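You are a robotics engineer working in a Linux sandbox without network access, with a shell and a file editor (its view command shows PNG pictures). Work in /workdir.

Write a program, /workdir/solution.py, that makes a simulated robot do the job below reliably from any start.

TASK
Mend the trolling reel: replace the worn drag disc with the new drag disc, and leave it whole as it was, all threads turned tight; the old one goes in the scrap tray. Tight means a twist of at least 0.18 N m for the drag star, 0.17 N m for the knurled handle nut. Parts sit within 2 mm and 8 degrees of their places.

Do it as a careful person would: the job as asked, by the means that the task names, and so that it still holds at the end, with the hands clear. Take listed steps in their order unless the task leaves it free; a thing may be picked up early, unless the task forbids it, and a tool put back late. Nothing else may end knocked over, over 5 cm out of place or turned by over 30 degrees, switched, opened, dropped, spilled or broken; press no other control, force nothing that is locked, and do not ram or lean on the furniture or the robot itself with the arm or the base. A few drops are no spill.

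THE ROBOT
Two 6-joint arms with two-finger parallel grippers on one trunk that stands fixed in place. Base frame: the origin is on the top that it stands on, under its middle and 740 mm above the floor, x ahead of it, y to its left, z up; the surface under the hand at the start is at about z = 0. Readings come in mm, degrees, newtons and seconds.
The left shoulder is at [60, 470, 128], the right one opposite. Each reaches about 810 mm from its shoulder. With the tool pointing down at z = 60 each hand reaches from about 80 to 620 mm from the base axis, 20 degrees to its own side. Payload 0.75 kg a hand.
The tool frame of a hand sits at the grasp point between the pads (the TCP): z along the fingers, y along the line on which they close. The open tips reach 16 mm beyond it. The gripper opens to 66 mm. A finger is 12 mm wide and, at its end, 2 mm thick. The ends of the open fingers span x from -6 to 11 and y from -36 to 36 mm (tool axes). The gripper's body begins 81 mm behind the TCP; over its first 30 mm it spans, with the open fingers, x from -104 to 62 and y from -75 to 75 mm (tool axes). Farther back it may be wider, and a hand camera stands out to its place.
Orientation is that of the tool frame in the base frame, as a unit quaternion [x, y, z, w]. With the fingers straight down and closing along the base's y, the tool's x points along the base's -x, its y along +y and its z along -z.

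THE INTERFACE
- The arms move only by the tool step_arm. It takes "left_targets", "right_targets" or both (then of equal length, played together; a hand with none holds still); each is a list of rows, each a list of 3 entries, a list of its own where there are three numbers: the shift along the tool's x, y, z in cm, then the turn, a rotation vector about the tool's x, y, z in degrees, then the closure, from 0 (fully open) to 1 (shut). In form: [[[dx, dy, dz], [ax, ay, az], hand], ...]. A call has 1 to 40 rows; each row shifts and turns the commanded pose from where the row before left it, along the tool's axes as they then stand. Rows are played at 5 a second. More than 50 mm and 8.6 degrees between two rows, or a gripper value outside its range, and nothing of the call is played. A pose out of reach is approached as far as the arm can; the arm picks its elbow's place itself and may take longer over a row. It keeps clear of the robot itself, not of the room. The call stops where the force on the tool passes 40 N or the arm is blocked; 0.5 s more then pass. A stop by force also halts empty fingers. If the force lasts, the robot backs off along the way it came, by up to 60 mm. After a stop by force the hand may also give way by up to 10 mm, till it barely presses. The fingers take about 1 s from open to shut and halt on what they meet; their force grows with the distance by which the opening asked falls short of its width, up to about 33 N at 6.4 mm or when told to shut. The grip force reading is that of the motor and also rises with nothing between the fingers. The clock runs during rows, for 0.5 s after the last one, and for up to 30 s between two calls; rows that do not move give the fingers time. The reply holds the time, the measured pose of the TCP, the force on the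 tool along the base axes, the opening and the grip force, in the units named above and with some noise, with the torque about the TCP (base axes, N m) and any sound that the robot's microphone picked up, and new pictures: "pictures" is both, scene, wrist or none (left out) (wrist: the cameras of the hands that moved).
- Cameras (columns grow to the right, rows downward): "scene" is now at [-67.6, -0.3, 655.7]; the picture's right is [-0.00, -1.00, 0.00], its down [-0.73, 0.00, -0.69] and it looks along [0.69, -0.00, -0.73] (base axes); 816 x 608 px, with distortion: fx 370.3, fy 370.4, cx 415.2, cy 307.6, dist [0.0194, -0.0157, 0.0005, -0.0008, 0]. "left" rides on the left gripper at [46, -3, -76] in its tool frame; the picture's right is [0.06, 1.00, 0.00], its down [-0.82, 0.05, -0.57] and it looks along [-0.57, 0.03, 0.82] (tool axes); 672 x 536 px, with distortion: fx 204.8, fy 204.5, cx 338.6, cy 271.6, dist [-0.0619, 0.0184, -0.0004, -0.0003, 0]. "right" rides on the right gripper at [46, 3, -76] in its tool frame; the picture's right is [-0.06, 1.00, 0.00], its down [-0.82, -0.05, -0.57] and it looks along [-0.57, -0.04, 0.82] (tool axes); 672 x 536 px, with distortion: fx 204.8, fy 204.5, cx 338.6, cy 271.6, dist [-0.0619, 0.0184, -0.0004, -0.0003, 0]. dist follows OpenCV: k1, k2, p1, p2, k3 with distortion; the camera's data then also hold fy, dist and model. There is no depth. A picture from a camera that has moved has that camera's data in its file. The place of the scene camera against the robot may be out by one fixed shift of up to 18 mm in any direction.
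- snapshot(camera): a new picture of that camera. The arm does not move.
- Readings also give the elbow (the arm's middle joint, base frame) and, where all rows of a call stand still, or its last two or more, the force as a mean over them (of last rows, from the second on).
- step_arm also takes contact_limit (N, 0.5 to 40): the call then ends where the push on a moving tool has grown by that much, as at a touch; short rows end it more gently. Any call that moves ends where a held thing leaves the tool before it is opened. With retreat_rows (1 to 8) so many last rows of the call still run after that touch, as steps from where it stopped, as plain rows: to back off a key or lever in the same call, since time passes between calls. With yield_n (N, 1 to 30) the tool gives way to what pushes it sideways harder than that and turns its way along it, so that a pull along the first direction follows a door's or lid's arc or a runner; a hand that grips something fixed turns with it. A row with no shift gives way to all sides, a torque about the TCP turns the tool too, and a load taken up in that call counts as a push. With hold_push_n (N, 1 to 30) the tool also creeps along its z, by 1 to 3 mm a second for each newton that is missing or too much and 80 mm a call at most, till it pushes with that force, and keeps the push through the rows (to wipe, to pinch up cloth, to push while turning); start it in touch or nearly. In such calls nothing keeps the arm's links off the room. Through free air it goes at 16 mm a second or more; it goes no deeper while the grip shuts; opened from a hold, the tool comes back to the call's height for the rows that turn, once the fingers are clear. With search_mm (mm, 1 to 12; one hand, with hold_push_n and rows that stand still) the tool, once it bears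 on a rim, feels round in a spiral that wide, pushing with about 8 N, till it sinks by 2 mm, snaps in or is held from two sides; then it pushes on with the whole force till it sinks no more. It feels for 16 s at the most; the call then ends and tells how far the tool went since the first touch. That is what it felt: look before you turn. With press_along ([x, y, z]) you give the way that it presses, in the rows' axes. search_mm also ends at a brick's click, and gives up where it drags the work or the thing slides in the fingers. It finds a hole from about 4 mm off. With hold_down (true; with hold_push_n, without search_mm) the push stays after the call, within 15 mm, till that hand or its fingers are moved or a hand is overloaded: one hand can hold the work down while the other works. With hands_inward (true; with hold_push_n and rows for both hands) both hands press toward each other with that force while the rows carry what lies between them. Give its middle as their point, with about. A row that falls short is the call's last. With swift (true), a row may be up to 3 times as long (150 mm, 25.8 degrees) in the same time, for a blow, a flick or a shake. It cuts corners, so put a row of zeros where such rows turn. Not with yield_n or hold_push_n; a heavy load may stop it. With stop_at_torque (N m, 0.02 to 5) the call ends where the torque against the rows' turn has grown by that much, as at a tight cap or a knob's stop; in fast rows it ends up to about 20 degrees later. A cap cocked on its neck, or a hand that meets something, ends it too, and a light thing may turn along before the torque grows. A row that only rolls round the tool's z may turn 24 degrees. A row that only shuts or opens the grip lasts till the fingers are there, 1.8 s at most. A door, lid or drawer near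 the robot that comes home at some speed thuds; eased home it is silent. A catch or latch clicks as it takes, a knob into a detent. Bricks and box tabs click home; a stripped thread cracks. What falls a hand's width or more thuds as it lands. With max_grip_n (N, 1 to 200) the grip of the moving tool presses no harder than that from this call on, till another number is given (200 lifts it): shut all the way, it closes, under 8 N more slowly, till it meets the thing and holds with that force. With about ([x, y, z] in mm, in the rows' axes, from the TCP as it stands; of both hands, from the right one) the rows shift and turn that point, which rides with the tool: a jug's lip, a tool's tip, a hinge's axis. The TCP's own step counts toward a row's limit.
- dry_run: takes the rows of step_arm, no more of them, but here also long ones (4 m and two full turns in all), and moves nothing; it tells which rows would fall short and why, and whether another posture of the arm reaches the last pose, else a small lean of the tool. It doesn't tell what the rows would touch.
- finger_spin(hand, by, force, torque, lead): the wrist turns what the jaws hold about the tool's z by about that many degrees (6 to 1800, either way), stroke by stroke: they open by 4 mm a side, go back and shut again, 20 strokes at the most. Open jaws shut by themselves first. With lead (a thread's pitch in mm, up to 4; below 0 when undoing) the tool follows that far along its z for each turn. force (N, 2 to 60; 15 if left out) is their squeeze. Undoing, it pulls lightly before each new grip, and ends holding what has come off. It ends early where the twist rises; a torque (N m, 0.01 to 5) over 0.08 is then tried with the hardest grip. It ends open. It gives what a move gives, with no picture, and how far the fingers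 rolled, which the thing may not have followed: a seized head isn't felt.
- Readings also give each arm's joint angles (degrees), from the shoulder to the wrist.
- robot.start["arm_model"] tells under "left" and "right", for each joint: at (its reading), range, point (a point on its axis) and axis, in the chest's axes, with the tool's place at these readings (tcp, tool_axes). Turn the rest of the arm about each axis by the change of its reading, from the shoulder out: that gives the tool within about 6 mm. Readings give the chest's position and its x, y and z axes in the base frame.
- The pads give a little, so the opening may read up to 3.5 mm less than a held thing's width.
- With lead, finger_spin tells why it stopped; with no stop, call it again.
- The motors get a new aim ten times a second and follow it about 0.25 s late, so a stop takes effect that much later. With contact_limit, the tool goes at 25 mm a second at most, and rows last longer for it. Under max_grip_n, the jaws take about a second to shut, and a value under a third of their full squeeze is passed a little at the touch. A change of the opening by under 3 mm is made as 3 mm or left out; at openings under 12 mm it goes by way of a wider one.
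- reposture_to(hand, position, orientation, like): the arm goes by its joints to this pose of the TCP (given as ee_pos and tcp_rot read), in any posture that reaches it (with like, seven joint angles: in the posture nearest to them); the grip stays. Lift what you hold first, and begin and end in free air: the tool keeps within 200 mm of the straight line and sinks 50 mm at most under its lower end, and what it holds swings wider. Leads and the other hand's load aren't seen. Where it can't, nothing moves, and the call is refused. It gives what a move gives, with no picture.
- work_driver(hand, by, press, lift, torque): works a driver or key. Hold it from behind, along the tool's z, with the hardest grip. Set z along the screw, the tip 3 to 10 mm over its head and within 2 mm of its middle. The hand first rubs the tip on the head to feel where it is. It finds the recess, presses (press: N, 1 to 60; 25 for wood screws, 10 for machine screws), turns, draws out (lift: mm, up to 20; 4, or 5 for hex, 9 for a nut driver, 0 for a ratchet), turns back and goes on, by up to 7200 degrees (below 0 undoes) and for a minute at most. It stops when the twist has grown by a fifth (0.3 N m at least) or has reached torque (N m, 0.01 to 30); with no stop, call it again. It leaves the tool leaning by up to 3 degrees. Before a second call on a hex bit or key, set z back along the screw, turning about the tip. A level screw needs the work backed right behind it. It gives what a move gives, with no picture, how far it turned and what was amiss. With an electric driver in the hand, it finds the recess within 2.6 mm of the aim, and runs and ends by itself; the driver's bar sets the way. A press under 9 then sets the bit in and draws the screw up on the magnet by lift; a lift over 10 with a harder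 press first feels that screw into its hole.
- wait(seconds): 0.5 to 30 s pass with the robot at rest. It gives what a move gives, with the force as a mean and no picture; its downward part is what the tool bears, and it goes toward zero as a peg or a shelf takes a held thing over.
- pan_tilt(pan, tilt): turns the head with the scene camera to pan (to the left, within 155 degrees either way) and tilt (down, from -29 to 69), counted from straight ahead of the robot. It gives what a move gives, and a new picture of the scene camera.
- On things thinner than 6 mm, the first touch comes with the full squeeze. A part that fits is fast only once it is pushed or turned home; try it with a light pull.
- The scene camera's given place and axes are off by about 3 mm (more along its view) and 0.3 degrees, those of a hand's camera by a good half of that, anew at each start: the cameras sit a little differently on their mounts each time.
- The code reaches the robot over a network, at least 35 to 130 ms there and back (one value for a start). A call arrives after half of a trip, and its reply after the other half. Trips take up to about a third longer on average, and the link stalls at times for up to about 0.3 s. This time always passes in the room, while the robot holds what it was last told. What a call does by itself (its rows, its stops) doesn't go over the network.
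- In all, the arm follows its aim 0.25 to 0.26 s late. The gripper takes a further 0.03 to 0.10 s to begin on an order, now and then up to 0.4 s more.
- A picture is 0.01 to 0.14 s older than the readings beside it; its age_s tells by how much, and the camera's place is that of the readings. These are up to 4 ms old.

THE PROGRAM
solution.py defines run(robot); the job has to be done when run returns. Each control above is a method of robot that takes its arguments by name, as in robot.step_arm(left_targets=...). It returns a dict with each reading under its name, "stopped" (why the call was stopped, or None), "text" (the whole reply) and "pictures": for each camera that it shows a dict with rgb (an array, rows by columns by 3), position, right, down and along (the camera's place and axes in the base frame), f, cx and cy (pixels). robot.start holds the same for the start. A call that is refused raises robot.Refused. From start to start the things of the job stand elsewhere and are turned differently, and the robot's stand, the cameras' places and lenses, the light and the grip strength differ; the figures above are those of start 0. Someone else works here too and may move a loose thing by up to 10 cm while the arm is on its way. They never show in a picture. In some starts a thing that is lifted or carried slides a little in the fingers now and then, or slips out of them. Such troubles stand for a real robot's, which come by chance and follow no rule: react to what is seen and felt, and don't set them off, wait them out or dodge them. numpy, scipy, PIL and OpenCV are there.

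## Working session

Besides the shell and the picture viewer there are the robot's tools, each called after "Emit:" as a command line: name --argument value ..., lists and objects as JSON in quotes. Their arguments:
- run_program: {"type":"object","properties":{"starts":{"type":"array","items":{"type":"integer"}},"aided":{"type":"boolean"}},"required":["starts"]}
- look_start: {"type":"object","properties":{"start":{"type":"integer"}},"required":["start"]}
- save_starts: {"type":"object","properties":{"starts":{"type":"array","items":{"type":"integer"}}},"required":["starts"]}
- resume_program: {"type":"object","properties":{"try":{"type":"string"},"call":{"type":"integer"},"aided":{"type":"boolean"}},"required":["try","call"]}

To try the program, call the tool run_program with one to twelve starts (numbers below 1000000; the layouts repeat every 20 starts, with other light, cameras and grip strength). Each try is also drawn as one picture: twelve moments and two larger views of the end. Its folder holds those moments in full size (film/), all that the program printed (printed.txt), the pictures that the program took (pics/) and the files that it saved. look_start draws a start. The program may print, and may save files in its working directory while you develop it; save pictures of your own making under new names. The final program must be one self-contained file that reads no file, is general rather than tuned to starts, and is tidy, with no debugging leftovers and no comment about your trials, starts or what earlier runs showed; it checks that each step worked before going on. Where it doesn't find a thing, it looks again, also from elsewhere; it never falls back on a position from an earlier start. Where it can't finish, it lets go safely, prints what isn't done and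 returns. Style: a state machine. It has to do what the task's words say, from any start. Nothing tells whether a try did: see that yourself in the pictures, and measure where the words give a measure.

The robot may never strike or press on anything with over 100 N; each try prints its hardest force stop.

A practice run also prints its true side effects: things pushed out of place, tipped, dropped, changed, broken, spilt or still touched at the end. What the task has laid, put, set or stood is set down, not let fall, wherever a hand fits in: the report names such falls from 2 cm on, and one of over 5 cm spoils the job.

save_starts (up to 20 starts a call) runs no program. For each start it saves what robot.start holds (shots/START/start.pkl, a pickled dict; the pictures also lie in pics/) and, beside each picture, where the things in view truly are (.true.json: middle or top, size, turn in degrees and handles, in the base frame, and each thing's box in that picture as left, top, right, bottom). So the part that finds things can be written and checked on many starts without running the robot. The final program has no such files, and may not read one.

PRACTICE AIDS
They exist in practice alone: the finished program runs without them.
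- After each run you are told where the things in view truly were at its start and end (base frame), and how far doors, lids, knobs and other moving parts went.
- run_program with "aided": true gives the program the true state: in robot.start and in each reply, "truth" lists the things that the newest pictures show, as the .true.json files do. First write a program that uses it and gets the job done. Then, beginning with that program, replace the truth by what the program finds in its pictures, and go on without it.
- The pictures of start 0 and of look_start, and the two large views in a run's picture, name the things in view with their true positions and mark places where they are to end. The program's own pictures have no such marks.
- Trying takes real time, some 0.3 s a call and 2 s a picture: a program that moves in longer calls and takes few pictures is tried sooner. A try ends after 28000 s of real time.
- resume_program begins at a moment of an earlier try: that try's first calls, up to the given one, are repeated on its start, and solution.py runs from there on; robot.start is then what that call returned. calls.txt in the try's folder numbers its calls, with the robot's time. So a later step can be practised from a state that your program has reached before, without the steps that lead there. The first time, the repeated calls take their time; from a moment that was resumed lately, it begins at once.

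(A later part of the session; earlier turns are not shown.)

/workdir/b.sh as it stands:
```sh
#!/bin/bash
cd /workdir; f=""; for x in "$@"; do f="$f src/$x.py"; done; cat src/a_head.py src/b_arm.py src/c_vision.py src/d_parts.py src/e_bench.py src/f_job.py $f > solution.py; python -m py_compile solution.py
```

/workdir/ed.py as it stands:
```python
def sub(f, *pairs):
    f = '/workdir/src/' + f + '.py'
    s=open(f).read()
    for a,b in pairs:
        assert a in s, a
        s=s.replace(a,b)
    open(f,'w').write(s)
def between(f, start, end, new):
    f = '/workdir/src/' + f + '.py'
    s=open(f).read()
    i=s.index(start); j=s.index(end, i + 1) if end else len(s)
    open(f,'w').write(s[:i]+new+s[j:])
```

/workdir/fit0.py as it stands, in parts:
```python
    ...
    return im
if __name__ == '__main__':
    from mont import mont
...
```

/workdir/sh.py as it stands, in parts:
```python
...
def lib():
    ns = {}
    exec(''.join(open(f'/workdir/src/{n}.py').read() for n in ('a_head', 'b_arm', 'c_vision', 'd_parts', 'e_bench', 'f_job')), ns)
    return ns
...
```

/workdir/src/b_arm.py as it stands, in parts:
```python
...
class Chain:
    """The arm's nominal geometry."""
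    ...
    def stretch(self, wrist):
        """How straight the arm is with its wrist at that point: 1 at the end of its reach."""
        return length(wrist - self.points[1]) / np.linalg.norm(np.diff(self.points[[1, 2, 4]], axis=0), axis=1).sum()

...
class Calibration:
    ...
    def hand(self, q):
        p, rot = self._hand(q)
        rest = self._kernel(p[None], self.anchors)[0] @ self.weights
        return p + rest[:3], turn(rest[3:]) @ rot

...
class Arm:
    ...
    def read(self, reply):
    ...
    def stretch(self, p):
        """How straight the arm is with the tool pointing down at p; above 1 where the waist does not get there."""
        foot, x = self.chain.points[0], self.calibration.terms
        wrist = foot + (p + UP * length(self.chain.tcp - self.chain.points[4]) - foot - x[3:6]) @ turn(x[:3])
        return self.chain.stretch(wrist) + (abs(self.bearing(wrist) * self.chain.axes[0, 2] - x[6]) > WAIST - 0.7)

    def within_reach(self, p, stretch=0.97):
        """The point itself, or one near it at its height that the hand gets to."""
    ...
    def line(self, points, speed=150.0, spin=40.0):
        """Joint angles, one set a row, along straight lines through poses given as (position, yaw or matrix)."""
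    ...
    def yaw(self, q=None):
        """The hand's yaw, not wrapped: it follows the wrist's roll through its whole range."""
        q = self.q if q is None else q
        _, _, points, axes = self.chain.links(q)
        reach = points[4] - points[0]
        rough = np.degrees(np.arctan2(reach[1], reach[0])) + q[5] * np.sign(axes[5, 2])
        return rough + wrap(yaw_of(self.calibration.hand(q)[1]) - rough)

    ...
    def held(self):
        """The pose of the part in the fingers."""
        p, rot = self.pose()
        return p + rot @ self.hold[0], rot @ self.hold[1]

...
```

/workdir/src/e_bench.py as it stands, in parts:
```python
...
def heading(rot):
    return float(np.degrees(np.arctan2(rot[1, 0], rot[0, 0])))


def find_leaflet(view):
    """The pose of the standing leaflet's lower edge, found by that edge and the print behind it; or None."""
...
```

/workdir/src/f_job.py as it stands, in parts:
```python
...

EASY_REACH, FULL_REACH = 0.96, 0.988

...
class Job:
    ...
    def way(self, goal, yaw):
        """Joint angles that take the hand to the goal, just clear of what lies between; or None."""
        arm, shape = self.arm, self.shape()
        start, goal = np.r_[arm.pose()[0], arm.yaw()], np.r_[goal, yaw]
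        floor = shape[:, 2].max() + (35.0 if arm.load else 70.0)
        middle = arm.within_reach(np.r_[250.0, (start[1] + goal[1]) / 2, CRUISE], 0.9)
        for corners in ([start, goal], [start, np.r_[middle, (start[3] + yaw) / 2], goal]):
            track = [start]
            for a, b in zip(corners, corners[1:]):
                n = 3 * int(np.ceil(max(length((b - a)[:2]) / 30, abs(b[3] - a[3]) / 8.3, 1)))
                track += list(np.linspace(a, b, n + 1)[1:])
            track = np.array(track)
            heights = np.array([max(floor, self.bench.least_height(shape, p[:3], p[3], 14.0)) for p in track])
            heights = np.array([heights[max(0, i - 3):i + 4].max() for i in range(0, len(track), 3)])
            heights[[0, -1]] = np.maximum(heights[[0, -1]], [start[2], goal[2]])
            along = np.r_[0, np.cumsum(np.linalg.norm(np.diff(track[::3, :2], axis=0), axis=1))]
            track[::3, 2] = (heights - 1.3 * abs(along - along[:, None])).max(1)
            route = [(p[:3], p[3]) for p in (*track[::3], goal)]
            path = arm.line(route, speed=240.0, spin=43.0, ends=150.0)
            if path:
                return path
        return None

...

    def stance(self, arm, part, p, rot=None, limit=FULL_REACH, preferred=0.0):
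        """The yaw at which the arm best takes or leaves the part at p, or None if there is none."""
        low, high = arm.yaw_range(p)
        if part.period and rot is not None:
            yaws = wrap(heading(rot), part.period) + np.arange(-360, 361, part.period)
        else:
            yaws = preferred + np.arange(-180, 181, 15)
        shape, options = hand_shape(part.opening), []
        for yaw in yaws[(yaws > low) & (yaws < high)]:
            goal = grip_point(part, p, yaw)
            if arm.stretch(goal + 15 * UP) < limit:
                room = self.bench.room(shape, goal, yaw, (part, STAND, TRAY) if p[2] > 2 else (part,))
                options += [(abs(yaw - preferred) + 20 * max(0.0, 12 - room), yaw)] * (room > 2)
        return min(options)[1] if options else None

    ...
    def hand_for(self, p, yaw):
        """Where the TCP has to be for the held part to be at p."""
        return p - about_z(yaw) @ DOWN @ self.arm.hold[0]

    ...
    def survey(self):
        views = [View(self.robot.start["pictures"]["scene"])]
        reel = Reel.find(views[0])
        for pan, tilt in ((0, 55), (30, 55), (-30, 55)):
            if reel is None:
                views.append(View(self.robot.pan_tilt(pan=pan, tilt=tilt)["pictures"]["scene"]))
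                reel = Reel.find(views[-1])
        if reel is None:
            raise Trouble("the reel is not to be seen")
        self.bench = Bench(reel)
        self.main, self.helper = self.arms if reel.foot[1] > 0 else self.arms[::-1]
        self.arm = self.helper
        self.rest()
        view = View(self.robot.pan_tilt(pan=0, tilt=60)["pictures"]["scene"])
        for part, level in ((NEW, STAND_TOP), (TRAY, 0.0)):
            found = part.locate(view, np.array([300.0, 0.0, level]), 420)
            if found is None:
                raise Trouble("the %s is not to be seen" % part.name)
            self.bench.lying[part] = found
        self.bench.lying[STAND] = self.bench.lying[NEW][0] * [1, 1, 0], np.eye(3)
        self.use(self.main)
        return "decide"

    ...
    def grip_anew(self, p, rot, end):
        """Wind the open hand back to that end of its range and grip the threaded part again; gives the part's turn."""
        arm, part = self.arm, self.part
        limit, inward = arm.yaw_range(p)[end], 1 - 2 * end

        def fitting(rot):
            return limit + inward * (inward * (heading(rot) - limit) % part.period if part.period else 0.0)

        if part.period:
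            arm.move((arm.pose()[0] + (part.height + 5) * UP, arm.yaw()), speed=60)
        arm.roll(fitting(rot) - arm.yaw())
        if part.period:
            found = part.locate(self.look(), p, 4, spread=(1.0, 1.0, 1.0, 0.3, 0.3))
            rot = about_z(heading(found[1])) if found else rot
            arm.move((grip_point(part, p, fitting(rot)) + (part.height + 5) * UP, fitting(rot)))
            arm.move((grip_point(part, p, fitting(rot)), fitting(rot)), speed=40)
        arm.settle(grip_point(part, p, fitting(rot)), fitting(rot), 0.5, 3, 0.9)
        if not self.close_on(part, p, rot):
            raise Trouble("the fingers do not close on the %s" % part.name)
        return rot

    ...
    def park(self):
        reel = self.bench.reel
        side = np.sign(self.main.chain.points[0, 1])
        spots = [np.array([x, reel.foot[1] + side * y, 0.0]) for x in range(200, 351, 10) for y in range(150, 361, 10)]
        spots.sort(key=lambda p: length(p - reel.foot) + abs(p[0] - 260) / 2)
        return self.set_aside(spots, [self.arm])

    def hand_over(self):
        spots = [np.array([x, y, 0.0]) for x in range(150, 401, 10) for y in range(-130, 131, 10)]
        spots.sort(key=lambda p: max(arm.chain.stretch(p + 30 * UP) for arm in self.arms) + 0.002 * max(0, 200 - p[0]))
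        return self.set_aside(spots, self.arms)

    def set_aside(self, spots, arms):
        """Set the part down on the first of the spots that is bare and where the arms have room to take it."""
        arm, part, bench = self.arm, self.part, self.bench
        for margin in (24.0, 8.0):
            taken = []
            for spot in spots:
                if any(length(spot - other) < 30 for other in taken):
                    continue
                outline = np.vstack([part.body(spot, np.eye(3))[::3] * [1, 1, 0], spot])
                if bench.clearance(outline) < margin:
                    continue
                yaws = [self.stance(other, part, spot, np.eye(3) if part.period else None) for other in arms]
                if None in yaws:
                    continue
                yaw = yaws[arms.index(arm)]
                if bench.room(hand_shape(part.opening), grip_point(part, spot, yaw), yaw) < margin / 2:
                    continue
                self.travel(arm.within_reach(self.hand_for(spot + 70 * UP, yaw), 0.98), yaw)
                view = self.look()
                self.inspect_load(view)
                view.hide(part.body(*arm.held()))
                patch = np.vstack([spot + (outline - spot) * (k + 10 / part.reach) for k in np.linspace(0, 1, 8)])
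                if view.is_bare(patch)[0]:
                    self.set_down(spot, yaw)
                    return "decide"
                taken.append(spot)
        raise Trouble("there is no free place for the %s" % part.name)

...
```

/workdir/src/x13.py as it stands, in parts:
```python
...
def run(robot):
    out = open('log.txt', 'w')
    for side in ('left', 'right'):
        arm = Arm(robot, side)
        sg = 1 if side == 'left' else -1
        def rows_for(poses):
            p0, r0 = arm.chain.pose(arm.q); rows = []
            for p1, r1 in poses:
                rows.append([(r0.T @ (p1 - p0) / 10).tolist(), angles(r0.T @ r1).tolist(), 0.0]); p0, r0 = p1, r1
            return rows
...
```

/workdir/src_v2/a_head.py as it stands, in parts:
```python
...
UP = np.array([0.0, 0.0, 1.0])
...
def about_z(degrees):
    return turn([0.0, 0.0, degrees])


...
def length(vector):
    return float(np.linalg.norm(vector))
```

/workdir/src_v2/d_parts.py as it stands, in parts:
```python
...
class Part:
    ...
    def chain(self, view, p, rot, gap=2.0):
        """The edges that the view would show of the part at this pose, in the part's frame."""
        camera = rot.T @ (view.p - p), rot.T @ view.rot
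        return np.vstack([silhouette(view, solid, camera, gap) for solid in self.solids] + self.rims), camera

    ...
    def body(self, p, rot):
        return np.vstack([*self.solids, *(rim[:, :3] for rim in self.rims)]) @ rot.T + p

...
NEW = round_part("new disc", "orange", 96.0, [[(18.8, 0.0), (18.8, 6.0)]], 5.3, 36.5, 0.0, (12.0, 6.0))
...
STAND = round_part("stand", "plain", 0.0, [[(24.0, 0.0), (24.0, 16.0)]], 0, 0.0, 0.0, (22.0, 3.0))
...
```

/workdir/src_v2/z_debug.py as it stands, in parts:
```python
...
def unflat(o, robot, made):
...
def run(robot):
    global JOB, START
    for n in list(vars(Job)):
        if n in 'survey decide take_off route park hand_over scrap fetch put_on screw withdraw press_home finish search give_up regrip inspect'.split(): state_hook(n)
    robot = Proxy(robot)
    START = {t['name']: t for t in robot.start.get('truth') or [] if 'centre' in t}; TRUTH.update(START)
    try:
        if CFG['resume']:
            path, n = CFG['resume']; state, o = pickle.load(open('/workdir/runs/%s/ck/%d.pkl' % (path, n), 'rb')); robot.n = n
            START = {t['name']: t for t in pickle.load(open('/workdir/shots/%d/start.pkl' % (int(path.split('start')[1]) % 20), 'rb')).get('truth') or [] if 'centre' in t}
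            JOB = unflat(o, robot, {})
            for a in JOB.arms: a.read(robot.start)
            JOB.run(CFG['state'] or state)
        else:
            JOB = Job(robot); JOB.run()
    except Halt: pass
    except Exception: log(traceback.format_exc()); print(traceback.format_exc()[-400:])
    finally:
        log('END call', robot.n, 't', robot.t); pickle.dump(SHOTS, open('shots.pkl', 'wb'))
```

```bash
cd /workdir && python - <<'EOF'
from ed import *
sub('f_job', ('''            route = [(p[:3], p[3]) for p in (*track[::3], goal)]
            path = arm.line(route, speed=240.0, spin=43.0, ends=150.0)
''', '''            path = arm.line([(arm.within_reach(p[:3], FULL_REACH), p[3]) for p in track[::3]] + [(goal[:3], yaw)], spin=43.0)
'''),
('EASY_REACH, FULL_REACH = 0.96, 0.988', 'EASY_REACH, FULL_REACH = 0.96, 0.984'),
('''        self.bench.lying[STAND] = self.bench.lying[NEW][0] * [1, 1, 0], np.eye(3)
''', '''        self.bench.lying[STAND] = self.bench.lying[NEW][0] * [1, 1, 0], np.eye(3)
        self.bench.leaflet = find_leaflet(view)
'''),
('''        spots.sort(key=lambda p: length(p - reel.foot) + abs(p[0] - 260) / 2)
''', '''        distance = 150 + 25 * max(0, len(self.bench.fitted) - 1)
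        spots.sort(key=lambda p: abs(length(p - reel.foot) - distance) + abs(p[0] - 260) / 2)
'''),
('for y in range(150, 361, 10)]', 'for y in range(130, 381, 10)]'),
('''max(arm.chain.stretch(p + 30 * UP) for arm in self.arms) + 0.002 * max(0, 200 - p[0]))''', '''max(arm.stretch(p + 30 * UP) for arm in self.arms) + 0.002 * max(0, 220 - p[0]))'''),
('''                outline = np.vstack([part.body(spot, np.eye(3))[::3] * [1, 1, 0], spot])
''', '''                outline = np.vstack([part.body(spot, rot)[::3] * [1, 1, 0], spot])
'''),
('''        arm, part, bench = self.arm, self.part, self.bench
        for margin in (24.0, 8.0):
''', '''        arm, part, bench = self.arm, self.part, self.bench
        rot = about_z(heading(arm.held()[1]))
        for margin in (24.0, 8.0):
'''),
('''[self.stance(other, part, spot, np.eye(3) if part.period else None) for other in arms]''', '''[self.stance(other, part, spot, rot, preferred=arm.yaw() * (other is arm)) for other in arms]'''),
('''self.hand_for(spot + 70 * UP, yaw), 0.98), yaw)''', '''self.hand_for(spot + 55 * UP, yaw), 0.98), yaw)'''),
('if part.period and rot is not None:', 'if part.period:'),
('def stance(self, arm, part, p, rot=None,', 'def stance(self, arm, part, p, rot,'),
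)
EOF
cat > tw.py <<'EOF'
# offline test of the way planner from a checkpoint
import pickle, sys, time, numpy as np
src=''.join(open(f'/workdir/src/{n}.py').read() for n in ('a_head','b_arm','c_vision','d_parts','e_bench','f_job','z_debug')).replace("open('log.txt', 'w')","sys.stdout")
exec(src)
def load(run,n):
    state,o=pickle.load(open(f'runs/{run}/ck/{n}.pkl','rb'))
    job=unflat(o,None,{})
    return job
if __name__=='__main__':
    job=load('026_start3',166)
    job.bench.leaflet=None
    for a in job.arms:
        c=Chain(pickle.load(open('shots/3/start.pkl','rb')),a.side); a.chain.side=c.side; a.chain.limits=c.limits
    t=time.time(); path=job.way(np.array([260,460,72.]),110); print(time.time()-t)
    for q in path: print(job.arm.calibration.hand(q)[0], job.arm.yaw(q))
    t=time.time(); path=job.way(np.array([300,-60,72.]),0); print(time.time()-t)
    for q in path: print(job.arm.calibration.hand(q)[0], job.arm.yaw(q))
EOF
python tw.py
```

```text
0.05774855613708496
[304.9 194.6 192.1] 111.42830870622859
[300.  224.1 190. ] 111.26955072949801
[297.5 238.9 185.9] 111.18930408892658
[295.  253.6 181.8] 111.10995961988391
[292.5 268.4 168.8] 111.03151535835866
[290.  283.1 155.7] 110.95217062944846
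[287.5 297.8 136.3] 110.87283128444957
[285.  312.6 116.9] 110.79348616662338
[282.5 327.3  97.4] 110.71414033552409
[280.  342.1  78. ] 110.63479363308812
[277.5 356.8  69. ] 110.55543560216555
[275.  371.5  60. ] 110.4760862355426
[270. 401.  60.] 110.31740753286383
[265.  430.5  60. ] 110.1586899036418
[262.5 445.3  66. ] 110.07933517909093
[260. 460.  72.] 109.99998590166693
[260. 460.  72.] 109.99998590166693
0.06513428688049316
[304.9 194.6 192.1] 111.42830870622859
[304.6 176.5 190. ] 103.46906310972108
[304.2 158.3 190. ] 95.5099023287433
[303.9 140.1 181.9] 87.55074231356743
[303.5 121.9 158.2] 79.59159291494444
[303.2 103.7 134.6] 71.63243175547716
[302.8  85.5 110.9] 63.67326980377021
[302.5  67.3  93. ] 55.714102110082386
[302.1  49.1  93. ] 47.75493511716306
[301.8  30.9  93. ] 39.79577204479618
[301.4  12.8  69.3] 31.83661244296634
[301.1  -5.4  51. ] 23.87744288181173
[300.7 -23.6  51. ] 15.918270744896951
[300.4 -41.8  51. ] 7.9590803064664755
[300. -60.  72.] -0.0009810598159845085
[300. -60.  72.] -0.0009810598159845085
```

```bash
cd /workdir && sed -i 's/print(traceback.format_exc()\[-400:\])/print(traceback.format_exc()[-90:])/' src/z_debug.py && ./b.sh z_debug
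```

```text
(no output)
```

Emit:
run_program --starts '[1,2,7,9,10,11,12,13,14,19]' --aided true

```text
start 1: the program ran to its end; ended at 453 s after 296 calls; force stops 0; side effects: reel disc worn is still touched; picture: runs/028_start1/film.png
truly, at the start (base frame, mm): new drag disc middle [205.0, -83.0, 19.0], turned -85.0 degrees; drag spring stack middle [250.0, 50.0, 118.0], turned -90.0 degrees; crank handle middle [250.0, 50.0, 160.0], turned -90.0 degrees; gear cover middle [250.0, 50.0, 99.0], turned -90.0 degrees; drag star middle [250.0, 50.0, 138.0], turned -90.0 degrees; knurled handle nut middle [250.0, 50.0, 160.0], turned -90.0 degrees; scrap tray top [196.0, -238.0, 4.0], turned -97.0 degrees; scrap tray middle [196.0, -238.0, 11.0], turned -97.0 degrees; white stand middle [205.0, -83.0, 8.0], turned -85.0 degrees; leaflet middle [593.0, 63.0, 133.0], turned -107.0 degrees
truly, at the end (base frame, mm): main gear middle [250.0, 50.0, 92.0], turned -90.0 degrees; new drag disc middle [205.0, -83.0, 19.0], turned -85.0 degrees; pressure plate middle [190.0, 358.0, 6.0], turned -90.0 degrees; drag spring stack middle [224.0, 216.0, 4.0], turned -90.0 degrees; spacer sleeve middle [263.0, 248.0, 6.0], turned -91.0 degrees; crank handle middle [302.0, 315.0, 15.0], turned -89.0 degrees; gear cover middle [302.0, 198.0, 11.0], turned -75.0 degrees; drag star middle [212.0, 288.0, 5.0], turned 5.0 degrees; knurled handle nut middle [250.0, 342.0, 8.0], turned -15.0 degrees; worn drag disc middle [250.0, 51.0, 178.0], turned -90.0 degrees; scrap tray top [196.0, -238.0, 4.0], turned -97.0 degrees; white stand middle [205.0, -83.0, 8.0], turned -85.0 degrees; scrap tray middle [196.0, -238.0, 11.0], turned -97.0 degrees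; leaflet middle [593.0, 63.0, 133.0], turned -107.0 degrees; reel grease tub middle [670.0, -470.0, 23.0], turned -90.0 degrees
ace for the %s" % part.name)
<run_path>.Trouble: there is no free place for the worn disc

start 2: the program ran to its end; ended at 1016 s after 678 calls; force stops 0; side effects: none; picture: runs/028_start2/film.png
truly, at the start (base frame, mm): new drag disc middle [161.0, -95.0, 19.0], turned -74.0 degrees; drag spring stack middle [200.0, 100.0, 118.0], turned -90.0 degrees; spacer sleeve middle [200.0, 100.0, 128.0], turned -90.0 degrees; crank handle middle [200.0, 100.0, 160.0], turned -90.0 degrees; gear cover middle [200.0, 100.0, 99.0], turned -90.0 degrees; drag star middle [200.0, 100.0, 138.0], turned -90.0 degrees; knurled handle nut middle [200.0, 100.0, 160.0], turned -90.0 degrees; scrap tray top [328.0, -52.0, 4.0], turned -64.0 degrees; leaflet middle [568.0, 118.0, 133.0], turned -106.0 degrees; reel grease tub middle [620.0, -420.0, 23.0], turned -90.0 degrees
truly, at the end (base frame, mm): drag spring stack middle [200.0, 100.0, 118.0], turned -90.0 degrees; crank handle middle [200.0, 100.0, 160.0], turned -90.0 degrees; gear cover middle [200.0, 100.0, 99.0], turned -90.0 degrees; drag star middle [200.0, 100.0, 138.0], turned -35.0 degrees; knurled handle nut middle [200.0, 100.0, 160.0], turned -33.0 degrees; worn drag disc middle [331.0, -53.0, 7.0], turned -91.0 degrees; scrap tray top [328.0, -52.0, 4.0], turned -64.0 degrees; reel grease tub middle [620.0, -420.0, 23.0], turned -90.0 degrees; fishing line spool middle [640.0, 600.0, 43.0], turned -90.0 degrees

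start 7: the program ran to its end; ended at 912 s after 731 calls; force stops 0; side effects: none; picture: runs/028_start7/film.png
truly, at the start (base frame, mm): new drag disc middle [366.0, 26.0, 19.0], turned -116.0 degrees; drag spring stack middle [300.0, 200.0, 118.0], turned -90.0 degrees; crank handle middle [300.0, 200.0, 160.0], turned -90.0 degrees; gear cover middle [300.0, 200.0, 99.0], turned -90.0 degrees; drag star middle [300.0, 200.0, 138.0], turned -90.0 degrees; knurled handle nut middle [300.0, 200.0, 160.0], turned -90.0 degrees; scrap tray top [417.0, -96.0, 4.0], turned -61.0 degrees; leaflet middle [637.0, 228.0, 133.0], turned -75.0 degrees; white stand middle [366.0, 26.0, 8.0], turned -116.0 degrees
truly, at the end (base frame, mm): drag spring stack middle [300.0, 200.0, 118.0], turned -91.0 degrees; spacer sleeve middle [300.0, 200.0, 128.0], turned -90.0 degrees; crank handle middle [305.0, 465.0, 15.0], turned -89.0 degrees; gear cover middle [300.0, 200.0, 99.0], turned -91.0 degrees; drag star middle [223.0, 439.0, 5.0], turned 19.0 degrees; knurled handle nut middle [255.0, 490.0, 8.0], turned -18.0 degrees; worn drag disc middle [419.0, -96.0, 7.0], turned -88.0 degrees; scrap tray top [417.0, -96.0, 4.0], turned -61.0 degrees; white stand middle [366.0, 26.0, 8.0], turned -116.0 degrees; scrap tray middle [417.0, -96.0, 11.0], turned -61.0 degrees
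s cannot be picked up" % part.name)
<run_path>.Trouble: the drag star cannot be picked up

start 9: the program ran to its end; ended at 800 s after 548 calls; force stops 0; side effects: none; picture: runs/028_start9/film.png
truly, at the start (base frame, mm): new drag disc middle [264.0, -45.0, 19.0], turned -76.0 degrees; drag spring stack middle [300.0, 150.0, 118.0], turned -90.0 degrees; crank handle middle [300.0, 150.0, 160.0], turned -90.0 degrees; gear cover middle [300.0, 150.0, 99.0], turned -90.0 degrees; drag star middle [300.0, 150.0, 138.0], turned -90.0 degrees; knurled handle nut middle [300.0, 150.0, 160.0], turned -90.0 degrees; scrap tray top [294.0, -149.0, 4.0], turned -90.0 degrees; white stand middle [264.0, -45.0, 8.0], turned -76.0 degrees
truly, at the end (base frame, mm): drag spring stack middle [300.0, 150.0, 118.0], turned -75.0 degrees; crank handle middle [216.0, 406.0, 15.0], turned -89.0 degrees; gear cover middle [300.0, 150.0, 99.0], turned -91.0 degrees; drag star middle [300.0, 150.0, 141.0], turned -84.0 degrees; knurled handle nut middle [268.0, 442.0, 8.0], turned -14.0 degrees; worn drag disc middle [296.0, -147.0, 7.0], turned -91.0 degrees; scrap tray top [295.0, -149.0, 4.0], turned -90.0 degrees; white stand middle [264.0, -45.0, 8.0], turned -76.0 degrees; scrap tray middle [295.0, -149.0, 11.0], turned -90.0 degrees; leaflet middle [646.0, 30.0, 133.0], turned -101.0 degrees
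ose on the %s" % part.name)
<run_path>.Trouble: the fingers do not close on the drag star

start 10: the program ran to its end; ended at 994 s after 682 calls; force stops 1, the hardest at 40 N; side effects: none; picture: runs/028_start10/film.png
truly, at the start (base frame, mm): new drag disc middle [325.0, -32.0, 19.0], turned -87.0 degrees; drag spring stack middle [300.0, 150.0, 118.0], turned -90.0 degrees; crank handle middle [300.0, 150.0, 160.0], turned -90.0 degrees; gear cover middle [300.0, 150.0, 99.0], turned -90.0 degrees; drag star middle [300.0, 150.0, 138.0], turned -90.0 degrees; knurled handle nut middle [300.0, 150.0, 160.0], turned -90.0 degrees; scrap tray top [305.0, -153.0, 4.0], turned -109.0 degrees; white stand middle [325.0, -32.0, 8.0], turned -87.0 degrees; leaflet middle [657.0, 202.0, 133.0], turned -74.0 degrees
truly, at the end (base frame, mm): drag spring stack middle [300.0, 150.0, 118.0], turned -89.0 degrees; crank handle middle [300.0, 150.0, 160.0], turned -90.0 degrees; gear cover middle [300.0, 150.0, 99.0], turned -89.0 degrees; drag star middle [300.0, 150.0, 138.0], turned -18.0 degrees; knurled handle nut middle [300.0, 150.0, 160.0], turned -29.0 degrees; worn drag disc middle [307.0, -151.0, 7.0], turned -91.0 degrees; scrap tray top [305.0, -153.0, 4.0], turned -109.0 degrees; scrap tray middle [305.0, -153.0, 11.0], turned -109.0 degrees

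start 11: the program ran to its end; ended at 1039 s after 733 calls; force stops 0; side effects: none; picture: runs/028_start11/film.png
truly, at the start (base frame, mm): new drag disc middle [187.0, -70.0, 19.0], turned -57.0 degrees; drag spring stack middle [250.0, 100.0, 118.0], turned -90.0 degrees; crank handle middle [250.0, 100.0, 160.0], turned -90.0 degrees; gear cover middle [250.0, 100.0, 99.0], turned -90.0 degrees; drag star middle [250.0, 100.0, 138.0], turned -90.0 degrees; knurled handle nut middle [250.0, 100.0, 160.0], turned -90.0 degrees; scrap tray top [334.0, -64.0, 4.0], turned -72.0 degrees; leaflet middle [562.0, 67.0, 133.0], turned -102.0 degrees; scrap tray middle [334.0, -64.0, 11.0], turned -72.0 degrees; white stand middle [187.0, -70.0, 8.0], turned -57.0 degrees
truly, at the end (base frame, mm): drag spring stack middle [250.0, 100.0, 118.0], turned -91.0 degrees; crank handle middle [250.0, 100.0, 160.0], turned -90.0 degrees; gear cover middle [250.0, 100.0, 99.0], turned -90.0 degrees; drag star middle [250.0, 100.0, 138.0], turned -26.0 degrees; knurled handle nut middle [250.0, 100.0, 160.0], turned -30.0 degrees; worn drag disc middle [335.0, -62.0, 7.0], turned -90.0 degrees; scrap tray top [334.0, -64.0, 4.0], turned -72.0 degrees; reel grease tub middle [670.0, -420.0, 23.0], turned -90.0 degrees

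start 12: the program ran to its end; ended at 1035 s after 692 calls; force stops 0; side effects: none; picture: runs/028_start12/film.png
truly, at the start (base frame, mm): new drag disc middle [229.0, -9.0, 19.0], turned -113.0 degrees; drag spring stack middle [300.0, 150.0, 118.0], turned -90.0 degrees; crank handle middle [300.0, 150.0, 160.0], turned -90.0 degrees; gear cover middle [300.0, 150.0, 99.0], turned -90.0 degrees; drag star middle [300.0, 150.0, 138.0], turned -90.0 degrees; knurled handle nut middle [300.0, 150.0, 160.0], turned -90.0 degrees; scrap tray top [383.0, -155.0, 4.0], turned -74.0 degrees; leaflet middle [640.0, 124.0, 133.0], turned -100.0 degrees; white stand middle [229.0, -9.0, 8.0], turned -113.0 degrees
truly, at the end (base frame, mm): drag spring stack middle [300.0, 150.0, 118.0], turned -90.0 degrees; crank handle middle [300.0, 150.0, 160.0], turned -90.0 degrees; gear cover middle [300.0, 150.0, 99.0], turned -90.0 degrees; drag star middle [300.0, 150.0, 138.0], turned -15.0 degrees; knurled handle nut middle [300.0, 150.0, 160.0], turned -31.0 degrees; worn drag disc middle [386.0, -154.0, 7.0], turned -90.0 degrees; scrap tray top [383.0, -155.0, 4.0], turned -74.0 degrees; scrap tray middle [383.0, -155.0, 11.0], turned -74.0 degrees

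start 13: the program ran to its end; ended at 947 s after 686 calls; force stops 1, the hardest at 42 N; side effects: none; picture: runs/028_start13/film.png
truly, at the start (base frame, mm): new drag disc middle [312.0, -38.0, 19.0], turned -116.0 degrees; drag spring stack middle [300.0, 150.0, 118.0], turned -90.0 degrees; crank handle middle [300.0, 150.0, 160.0], turned -90.0 degrees; gear cover middle [300.0, 150.0, 99.0], turned -90.0 degrees; drag star middle [300.0, 150.0, 138.0], turned -90.0 degrees; knurled handle nut middle [300.0, 150.0, 160.0], turned -90.0 degrees; scrap tray top [354.0, -161.0, 4.0], turned -114.0 degrees; leaflet middle [622.0, 260.0, 133.0], turned -108.0 degrees; scrap tray middle [354.0, -161.0, 11.0], turned -114.0 degrees; white stand middle [312.0, -38.0, 8.0], turned -116.0 degrees
truly, at the end (base frame, mm): drag spring stack middle [300.0, 150.0, 118.0], turned -89.0 degrees; crank handle middle [206.0, 406.0, 15.0], turned -90.0 degrees; gear cover middle [300.0, 150.0, 99.0], turned -90.0 degrees; drag star middle [300.0, 150.0, 138.0], turned -19.0 degrees; knurled handle nut middle [259.0, 443.0, 8.0], turned -19.0 degrees; worn drag disc middle [354.0, -161.0, 7.0], turned -91.0 degrees; scrap tray top [354.0, -161.0, 4.0], turned -114.0 degrees; scrap tray middle [354.0, -161.0, 11.0], turned -114.0 degrees; leaflet middle [622.0, 260.0, 133.0], turned -108.0 degrees
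he %s cannot be picked up" % part.name)
<run_path>.Trouble: the crank cannot be picked up

start 14: the program ran to its end; ended at 1001 s after 717 calls; force stops 0; side effects: none; picture: runs/028_start14/film.png
truly, at the start (base frame, mm): new drag disc middle [254.0, -93.0, 19.0], turned -99.0 degrees; drag spring stack middle [300.0, 100.0, 118.0], turned -90.0 degrees; crank handle middle [300.0, 100.0, 160.0], turned -90.0 degrees; gear cover middle [300.0, 100.0, 99.0], turned -90.0 degrees; drag star middle [300.0, 100.0, 138.0], turned -90.0 degrees; knurled handle nut middle [300.0, 100.0, 160.0], turned -90.0 degrees; scrap tray top [392.0, -78.0, 4.0], turned -82.0 degrees; leaflet middle [618.0, 112.0, 133.0], turned -89.0 degrees; scrap tray middle [392.0, -78.0, 11.0], turned -82.0 degrees; white stand middle [254.0, -93.0, 8.0], turned -99.0 degrees
truly, at the end (base frame, mm): drag spring stack middle [300.0, 100.0, 118.0], turned -91.0 degrees; crank handle middle [300.0, 100.0, 160.0], turned -90.0 degrees; gear cover middle [300.0, 100.0, 99.0], turned -90.0 degrees; drag star middle [300.0, 100.0, 138.0], turned -23.0 degrees; knurled handle nut middle [300.0, 100.0, 160.0], turned -39.0 degrees; worn drag disc middle [392.0, -76.0, 7.0], turned -90.0 degrees; scrap tray top [392.0, -78.0, 4.0], turned -82.0 degrees

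start 19: the program ran to its end; ended at 170 s after 101 calls; force stops 0; side effects: none; picture: runs/028_start19/film.png
truly, at the start (base frame, mm): new drag disc middle [244.0, -148.0, 19.0], turned -88.0 degrees; drag spring stack middle [300.0, 50.0, 118.0], turned -90.0 degrees; crank handle middle [300.0, 50.0, 160.0], turned -90.0 degrees; gear cover middle [300.0, 50.0, 99.0], turned -90.0 degrees; drag star middle [300.0, 50.0, 138.0], turned -90.0 degrees; knurled handle nut middle [300.0, 50.0, 160.0], turned -90.0 degrees; scrap tray top [324.0, -261.0, 4.0], turned -114.0 degrees; white stand middle [244.0, -148.0, 8.0], turned -88.0 degrees; scrap tray middle [324.0, -261.0, 11.0], turned -114.0 degrees; leaflet middle [615.0, -48.0, 133.0], turned -87.0 degrees
truly, at the end (base frame, mm): new drag disc middle [244.0, -148.0, 19.0], turned -88.0 degrees; drag spring stack middle [300.0, 50.0, 118.0], turned -90.0 degrees; crank handle middle [300.0, 50.0, 160.0], turned -90.0 degrees; gear cover middle [300.0, 50.0, 99.0], turned -90.0 degrees; drag star middle [300.0, 50.0, 138.0], turned -90.0 degrees; knurled handle nut middle [300.0, 50.0, 166.0], turned -2.0 degrees; scrap tray top [324.0, -261.0, 4.0], turned -114.0 degrees; white stand middle [244.0, -148.0, 8.0], turned -88.0 degrees; scrap tray middle [324.0, -261.0, 11.0], turned -114.0 degrees; leaflet middle [615.0, -48.0, 133.0], turned -87.0 degrees
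py", line 1563, in cheat
    raise Trouble("bad landing")
<run_path>.Trouble: bad landing
```

```bash
cd /workdir; grep -n "MOVED\|CHEAT\|left the tool\|heard: [^ps]\|force\|out of reach" runs/028*/log.txt | cut -c10-260 | head -50;  for s in 19 9; do echo "#### $s"; grep -v "^    reel #" runs/028_start$s/log.txt | grep -m1 -B9 RAISED | cut -c1-230; done
```

```text
start10/log.txt:111:    TEXT 274 ['stops so far: 1, the hardest at 40 N', 'stopped in row 4 (left hand): the force on the tool passed its limit at 40 N (the readings are from after the stop); the commanded pose is now the measured one']
start10/log.txt:369:  CHEAT {'name': 'spacer sleeve', 'centre': [220.0, 328.0, 6.0], 'size': [18.0, 17.0, 12.0], 'yaw': -89.0, 'tilt': 0, 'foot_top_z': [0.0, 12.0]} reel [300. 150.   0.]
start11/log.txt:151:    MOVED crank handle [306.0, 365.0, 15.0] [366.0, 307.0, 15.0]
start11/log.txt:265:  CHEAT {'name': 'crank handle', 'centre': [366.0, 307.0, 15.0], 'size': [120.0, 19.0, 30.0], 'yaw': -91.0, 'tilt': 0, 'foot_top_z': [0.0, 30.0]} reel [250. 100.   0.]
start13/log.txt:37:    TEXT 101 ['stops so far: 1, the hardest at 42 N', 'stopped in row 4 (left hand): the force on the tool passed its limit at 42 N (the readings are from after the stop); the commanded pose is now the measured one']
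start13/log.txt:660:    TEXT 594 ["left hand out of reach, approached as far as the arm can: row 1 (row 1: the arm would meet the robot's body; short by 3.0 mm and 0.0 degrees)", 'stops so far: 1, the hardest at 42 N']
start13/log.txt:661:    TEXT 595 ["left hand out of reach, approached as far as the arm can: row 1 (row 1: the arm would meet the robot's body; short by 21.0 mm and 1.0 degrees)", 'stops so far: 1, the hardest at 42 N']
start13/log.txt:662:    TEXT 596 ["left hand out of reach, approached as far as the arm can: row 1 (row 1: the arm would meet the robot's body; short by 20.0 mm and 1.0 degrees)", 'stops so far: 1, the hardest at 42 N']
start13/log.txt:663:    TEXT 597 ["left hand out of reach, approached as far as the arm can: row 1 (row 1: the arm would meet the robot's body; short by 22.0 mm and 1.0 degrees)", 'stops so far: 1, the hardest at 42 N']
start13/log.txt:664:    TEXT 598 ["left hand out of reach, approached as far as the arm can: row 1 (row 1: the arm would meet the robot's body; short by 8.0 mm and 1.0 degrees)", 'stops so far: 1, the hardest at 42 N']
start13/log.txt:667:    TEXT 601 ["left hand out of reach, approached as far as the arm can: row 1 (row 1: the arm would meet the robot's body; short by 5.0 mm and 1.0 degrees)", 'stops so far: 1, the hardest at 42 N']
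start13/log.txt:668:    TEXT 602 ["left hand out of reach, approached as far as the arm can: row 1 (row 1: the arm would meet the robot's body; short by 7.0 mm and 1.0 degrees)", 'stops so far: 1, the hardest at 42 N']
start13/log.txt:669:    TEXT 603 ["left hand out of reach, approached as far as the arm can: row 1 (row 1: the arm would meet the robot's body; short by 8.0 mm and 1.0 degrees)", 'stops so far: 1, the hardest at 42 N']
start13/log.txt:670:    TEXT 604 ["left hand out of reach, approached as far as the arm can: row 1 (row 1: the arm would meet the robot's body; short by 8.0 mm and 1.0 degrees)", 'stops so far: 1, the hardest at 42 N']
start13/log.txt:671:    TEXT 605 ["left hand out of reach, approached as far as the arm can: row 1 (row 1: the arm would meet the robot's body; short by 6.0 mm and 1.0 degrees)", 'stops so far: 1, the hardest at 42 N']
start13/log.txt:672:    TEXT 606 ["left hand out of reach, approached as far as the arm can: row 1 (row 1: the arm would meet the robot's body; short by 7.0 mm and 1.0 degrees)", 'stops so far: 1, the hardest at 42 N']
start13/log.txt:673:    TEXT 607 ["left hand out of reach, approached as far as the arm can: row 1 (row 1: the arm would meet the robot's body; short by 8.0 mm and 1.0 degrees)", 'stops so far: 1, the hardest at 42 N']
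start13/log.txt:674:    TEXT 608 ["left hand out of reach, approached as far as the arm can: row 1 (row 1: the arm would meet the robot's body; short by 8.0 mm and 1.0 degrees)", 'stops so far: 1, the hardest at 42 N']
start13/log.txt:675:    TEXT 609 ["left hand out of reach, approached as far as the arm can: row 1 (row 1: the arm would meet the robot's body; short by 7.0 mm and 1.0 degrees)", 'stops so far: 1, the hardest at 42 N']
start13/log.txt:676:    TEXT 610 ["left hand out of reach, approached as far as the arm can: row 1 (row 1: the arm would meet the robot's body; short by 8.0 mm and 1.0 degrees)", 'stops so far: 1, the hardest at 42 N']
start13/log.txt:677:    TEXT 611 ["left hand out of reach, approached as far as the arm can: row 1 (row 1: the arm would meet the robot's body; short by 6.0 mm and 1.0 degrees)", 'stops so far: 1, the hardest at 42 N']
start13/log.txt:678:    TEXT 612 ["left hand out of reach, approached as far as the arm can: row 1 (row 1: the arm would meet the robot's body; short by 6.0 mm and 1.0 degrees)", 'stops so far: 1, the hardest at 42 N']
start13/log.txt:679:    TEXT 613 ["left hand out of reach, approached as far as the arm can: row 1 (row 1: the arm would meet the robot's body; short by 8.0 mm and 1.0 degrees)", 'stops so far: 1, the hardest at 42 N']
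start13/log.txt:680:    TEXT 614 ["left hand out of reach, approached as far as the arm can: row 1 (row 1: the arm would meet the robot's body; short by 7.0 mm and 1.0 degrees)", 'stops so far: 1, the hardest at 42 N']
start13/log.txt:681:    TEXT 615 ["left hand out of reach, approached as far as the arm can: row 1 (row 1: the arm would meet the robot's body; short by 8.0 mm and 1.0 degrees)", 'stops so far: 1, the hardest at 42 N']
start13/log.txt:682:    TEXT 616 ["left hand out of reach, approached as far as the arm can: row 1 (row 1: the arm would meet the robot's body; short by 9.0 mm and 1.0 degrees)", 'stops so far: 1, the hardest at 42 N']
start13/log.txt:683:    TEXT 617 ["left hand out of reach, approached as far as the arm can: row 1 (row 1: the arm would meet the robot's body; short by 7.0 mm and 1.0 degrees)", 'stops so far: 1, the hardest at 42 N']
start13/log.txt:684:    TEXT 618 ["left hand out of reach, approached as far as the arm can: row 1 (row 1: the arm would meet the robot's body; short by 7.0 mm and 1.0 degrees)", 'stops so far: 1, the hardest at 42 N']
start13/log.txt:685:    TEXT 619 ["left hand out of reach, approached as far as the arm can: row 1 (row 1: the arm would meet the robot's body; short by 8.0 mm and 1.0 degrees)", 'stops so far: 1, the hardest at 42 N']
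start13/log.txt:686:    TEXT 620 ["left hand out of reach, approached as far as the arm can: row 1 (row 1: the arm would meet the robot's body; short by 7.0 mm and 1.0 degrees)", 'stops so far: 1, the hardest at 42 N']
start13/log.txt:687:    TEXT 621 ["left hand out of reach, approached as far as the arm can: row 1 (row 1: the arm would meet the robot's body; short by 7.0 mm and 1.0 degrees)", 'stops so far: 1, the hardest at 42 N']
start13/log.txt:688:    TEXT 622 ["left hand out of reach, approached as far as the arm can: row 1 (row 1: the arm would meet the robot's body; short by 8.0 mm and 1.0 degrees)", 'stops so far: 1, the hardest at 42 N']
start13/log.txt:689:    TEXT 623 ["left hand out of reach, approached as far as the arm can: row 1 (row 1: the arm would meet the robot's body; short by 7.0 mm and 1.0 degrees)", 'stops so far: 1, the hardest at 42 N']
start13/log.txt:690:    TEXT 624 ["left hand out of reach, approached as far as the arm can: row 1 (row 1: the arm would meet the robot's body; short by 7.0 mm and 1.0 degrees)", 'stops so far: 1, the hardest at 42 N']
start13/log.txt:691:    TEXT 625 ["left hand out of reach, approached as far as the arm can: row 1 (row 1: the arm would meet the robot's body; short by 8.0 mm and 1.0 degrees)", 'stops so far: 1, the hardest at 42 N']
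start13/log.txt:692:    TEXT 626 ["left hand out of reach, approached as far as the arm can: row 1 (row 1: the arm would meet the robot's body; short by 7.0 mm and 1.0 degrees)", 'stops so far: 1, the hardest at 42 N']
start13/log.txt:693:    TEXT 627 ["left hand out of reach, approached as far as the arm can: row 1 (row 1: the arm would meet the robot's body; short by 8.0 mm and 1.0 degrees)", 'stops so far: 1, the hardest at 42 N']
start13/log.txt:694:    TEXT 628 ["left hand out of reach, approached as far as the arm can: row 1 (row 1: the arm would meet the robot's body; short by 8.0 mm and 1.0 degrees)", 'stops so far: 1, the hardest at 42 N']
start13/log.txt:695:    TEXT 629 ["left hand out of reach, approached as far as the arm can: row 1 (row 1: the arm would meet the robot's body; short by 6.0 mm and 1.0 degrees)", 'stops so far: 1, the hardest at 42 N']
start13/log.txt:696:    TEXT 630 ["left hand out of reach, approached as far as the arm can: row 1 (row 1: the arm would meet the robot's body; short by 7.0 mm and 1.0 degrees)", 'stops so far: 1, the hardest at 42 N']
start13/log.txt:697:    TEXT 631 ["left hand out of reach, approached as far as the arm can: row 1 (row 1: the arm would meet the robot's body; short by 8.0 mm and 1.0 degrees)", 'stops so far: 1, the hardest at 42 N']
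start13/log.txt:698:    TEXT 632 ["left hand out of reach, approached as far as the arm can: row 1 (row 1: the arm would meet the robot's body; short by 8.0 mm and 1.0 degrees)", 'stops so far: 1, the hardest at 42 N']
start13/log.txt:699:    TEXT 633 ["left hand out of reach, approached as far as the arm can: row 1 (row 1: the arm would meet the robot's body; short by 7.0 mm and 1.0 degrees)", 'stops so far: 1, the hardest at 42 N']
start13/log.txt:706:    TEXT 639 ["left hand out of reach, approached as far as the arm can: row 2 (row 2: the arm would meet the robot's body; short by 6.0 mm and 0.0 degrees)", 'stops so far: 1, the hardest at 42 N']
start13/log.txt:707:    TEXT 640 ["left hand out of reach, approached as far as the arm can: row 1 (row 1: the arm would meet the robot's body; short by 19.0 mm and 1.0 degrees)", 'stops so far: 1, the hardest at 42 N']
start13/log.txt:708:    TEXT 641 ["left hand out of reach, approached as far as the arm can: row 1 (row 1: the arm would meet the robot's body; short by 20.0 mm and 1.0 degrees)", 'stops so far: 1, the hardest at 42 N']
start13/log.txt:709:    TEXT 642 ["left hand out of reach, approached as far as the arm can: row 1 (row 1: the arm would meet the robot's body; short by 20.0 mm and 1.0 degrees)", 'stops so far: 1, the hardest at 42 N']
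start13/log.txt:710:    TEXT 643 ["left hand out of reach, approached as far as the arm can: row 1 (row 1: the arm would meet the robot's body; short by 8.0 mm and 1.0 degrees)", 'stops so far: 1, the hardest at 42 N']
start13/log.txt:711:    TEXT 644 ["left hand out of reach, approached as far as the arm can: row 1 (row 1: the arm would meet the robot's body; short by 7.0 mm and 1.0 degrees)", 'stops so far: 1, the hardest at 42 N']
start13/log.txt:718:    TEXT 650 ["left hand out of reach, approached as far as the arm can: row 2 (row 2: the arm would meet the robot's body; short by 7.0 mm and 0.0 degrees)", 'stops so far: 1, the hardest at 42 N']
#### 19
  roll 320 p [285.6  46.  176.8] lean [-0.4  0.6] yaw 97.1 w 23.8 f [ 5.6 -6.2  3.9] tw 0.18 idle 0.11
  pull False p [285.5  46.2 176.9] lean [-0.1  0.1] yaw 97.4 w 23.8 f [  7.3 -13.    2.6] tw -0.07
  close True [23.3] err [-1.8  1.6 -1.5] p [281.4  45.6 174.5] lean [-0.4  0.6] yaw -222.4 w 23.3 f [-5.5  9.9 -0.9] tw 0.12
  roll 320 p [285.2  47.4 175.2] lean [-0.5  0.9] yaw 97.4 w 23.3 f [ 3.5 -6.2  9.5] tw 0.16 idle 0.11
  pull False p [285.2  47.5 175.1] lean [-0.3  0.6] yaw 97.8 w 23.3 f [  5.9 -12.2   3.4] tw -0.14
  close True [23.6] err [-0.3  0.4  0.9] p [282.9  44.4 177.7] lean [-0.2 -0.1] yaw -222.2 w 23.6 f [-6.9 12.  -1.2] tw -0.04
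  roll 320 p [285.5  44.8 178.3] lean [-0.4  0.5] yaw 97.8 w 23.4 f [ 3.1 -4.9  9. ] tw 0.08 idle 0.11
  pull True p [284.8  43.9 184.4] lean [-0.2  0.3] yaw 98.1 w 23.4 f [ 2.  -1.8 -3.8] tw 0.09
    TEXT 97 ['stopped in row 3 (left hand): the held thing left the tool; the commanded pose is now the measured one']
  RAISED Dropped() p [284.2  44.1 196.4] lean [-0.2  0.1] yaw 98.0 w 0.0 f [-0.8  0.   0.4] tw -0.04 STOP
#### 9
    locate #80 drag star r 12 at [303.6 161.2 178.3] off [ 0.6 -1.6  1.4] rot [ -3.4  -1.2 -12. ] 0.77 | 0.73 true [302.403 162.658 176] yaw 17 tilt 1
    hold [ 5.6 -0.1 14.8] [  -3.7    3.1 -119.5]
  bear above 3.8 err [ 1.2 -0.9  3.8] p [296.8 166.1 155.6] lean [ 0.4 -0.3] yaw 107.6 w 55.9 f [ 3.3 -2.3  4.3] tw 0.12
    TEXT 534 ['the left tool went since the first touch: [-0.1, 0.1, -2.9]']
== screw drag star [left] call 534 t 778
  roll -320 p [295.1 163.8 145.9] lean [ 0.9 -1.3] yaw -211.6 w 55.8 f [  7.1 -10.1  10.5] tw -0.14 idle 0.11
  pull False p [295.  163.6 145.5] lean [-0.   0.1] yaw -211.6 w 55.8 f [  7.8 -12.8  10.5] tw -0.16
    locate #81 drag star r 4 at [298.4 161.7 135.8] off [ 1.   0.1 -0.3] rot [-0.9 -0.2 48.9] 0.67 | 0.76 true [297.403 161.658 137] yaw -42 tilt 0
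  close False [45.1] err [ 2.6 -5.2 16.1] p [302.  158.7 169. ] lean [ 2.  -2.3] yaw 48.9 w 66.0 f [-0.2 -1.4 -4.8] tw -0.03
  RAISED Trouble('the fingers do not close on the drag star') p [302.  158.7 169. ] lean [ 2.  -2.3] yaw 48.9 w 66.0 f [-0.2 -1.4 -4.8] tw -0.03
```

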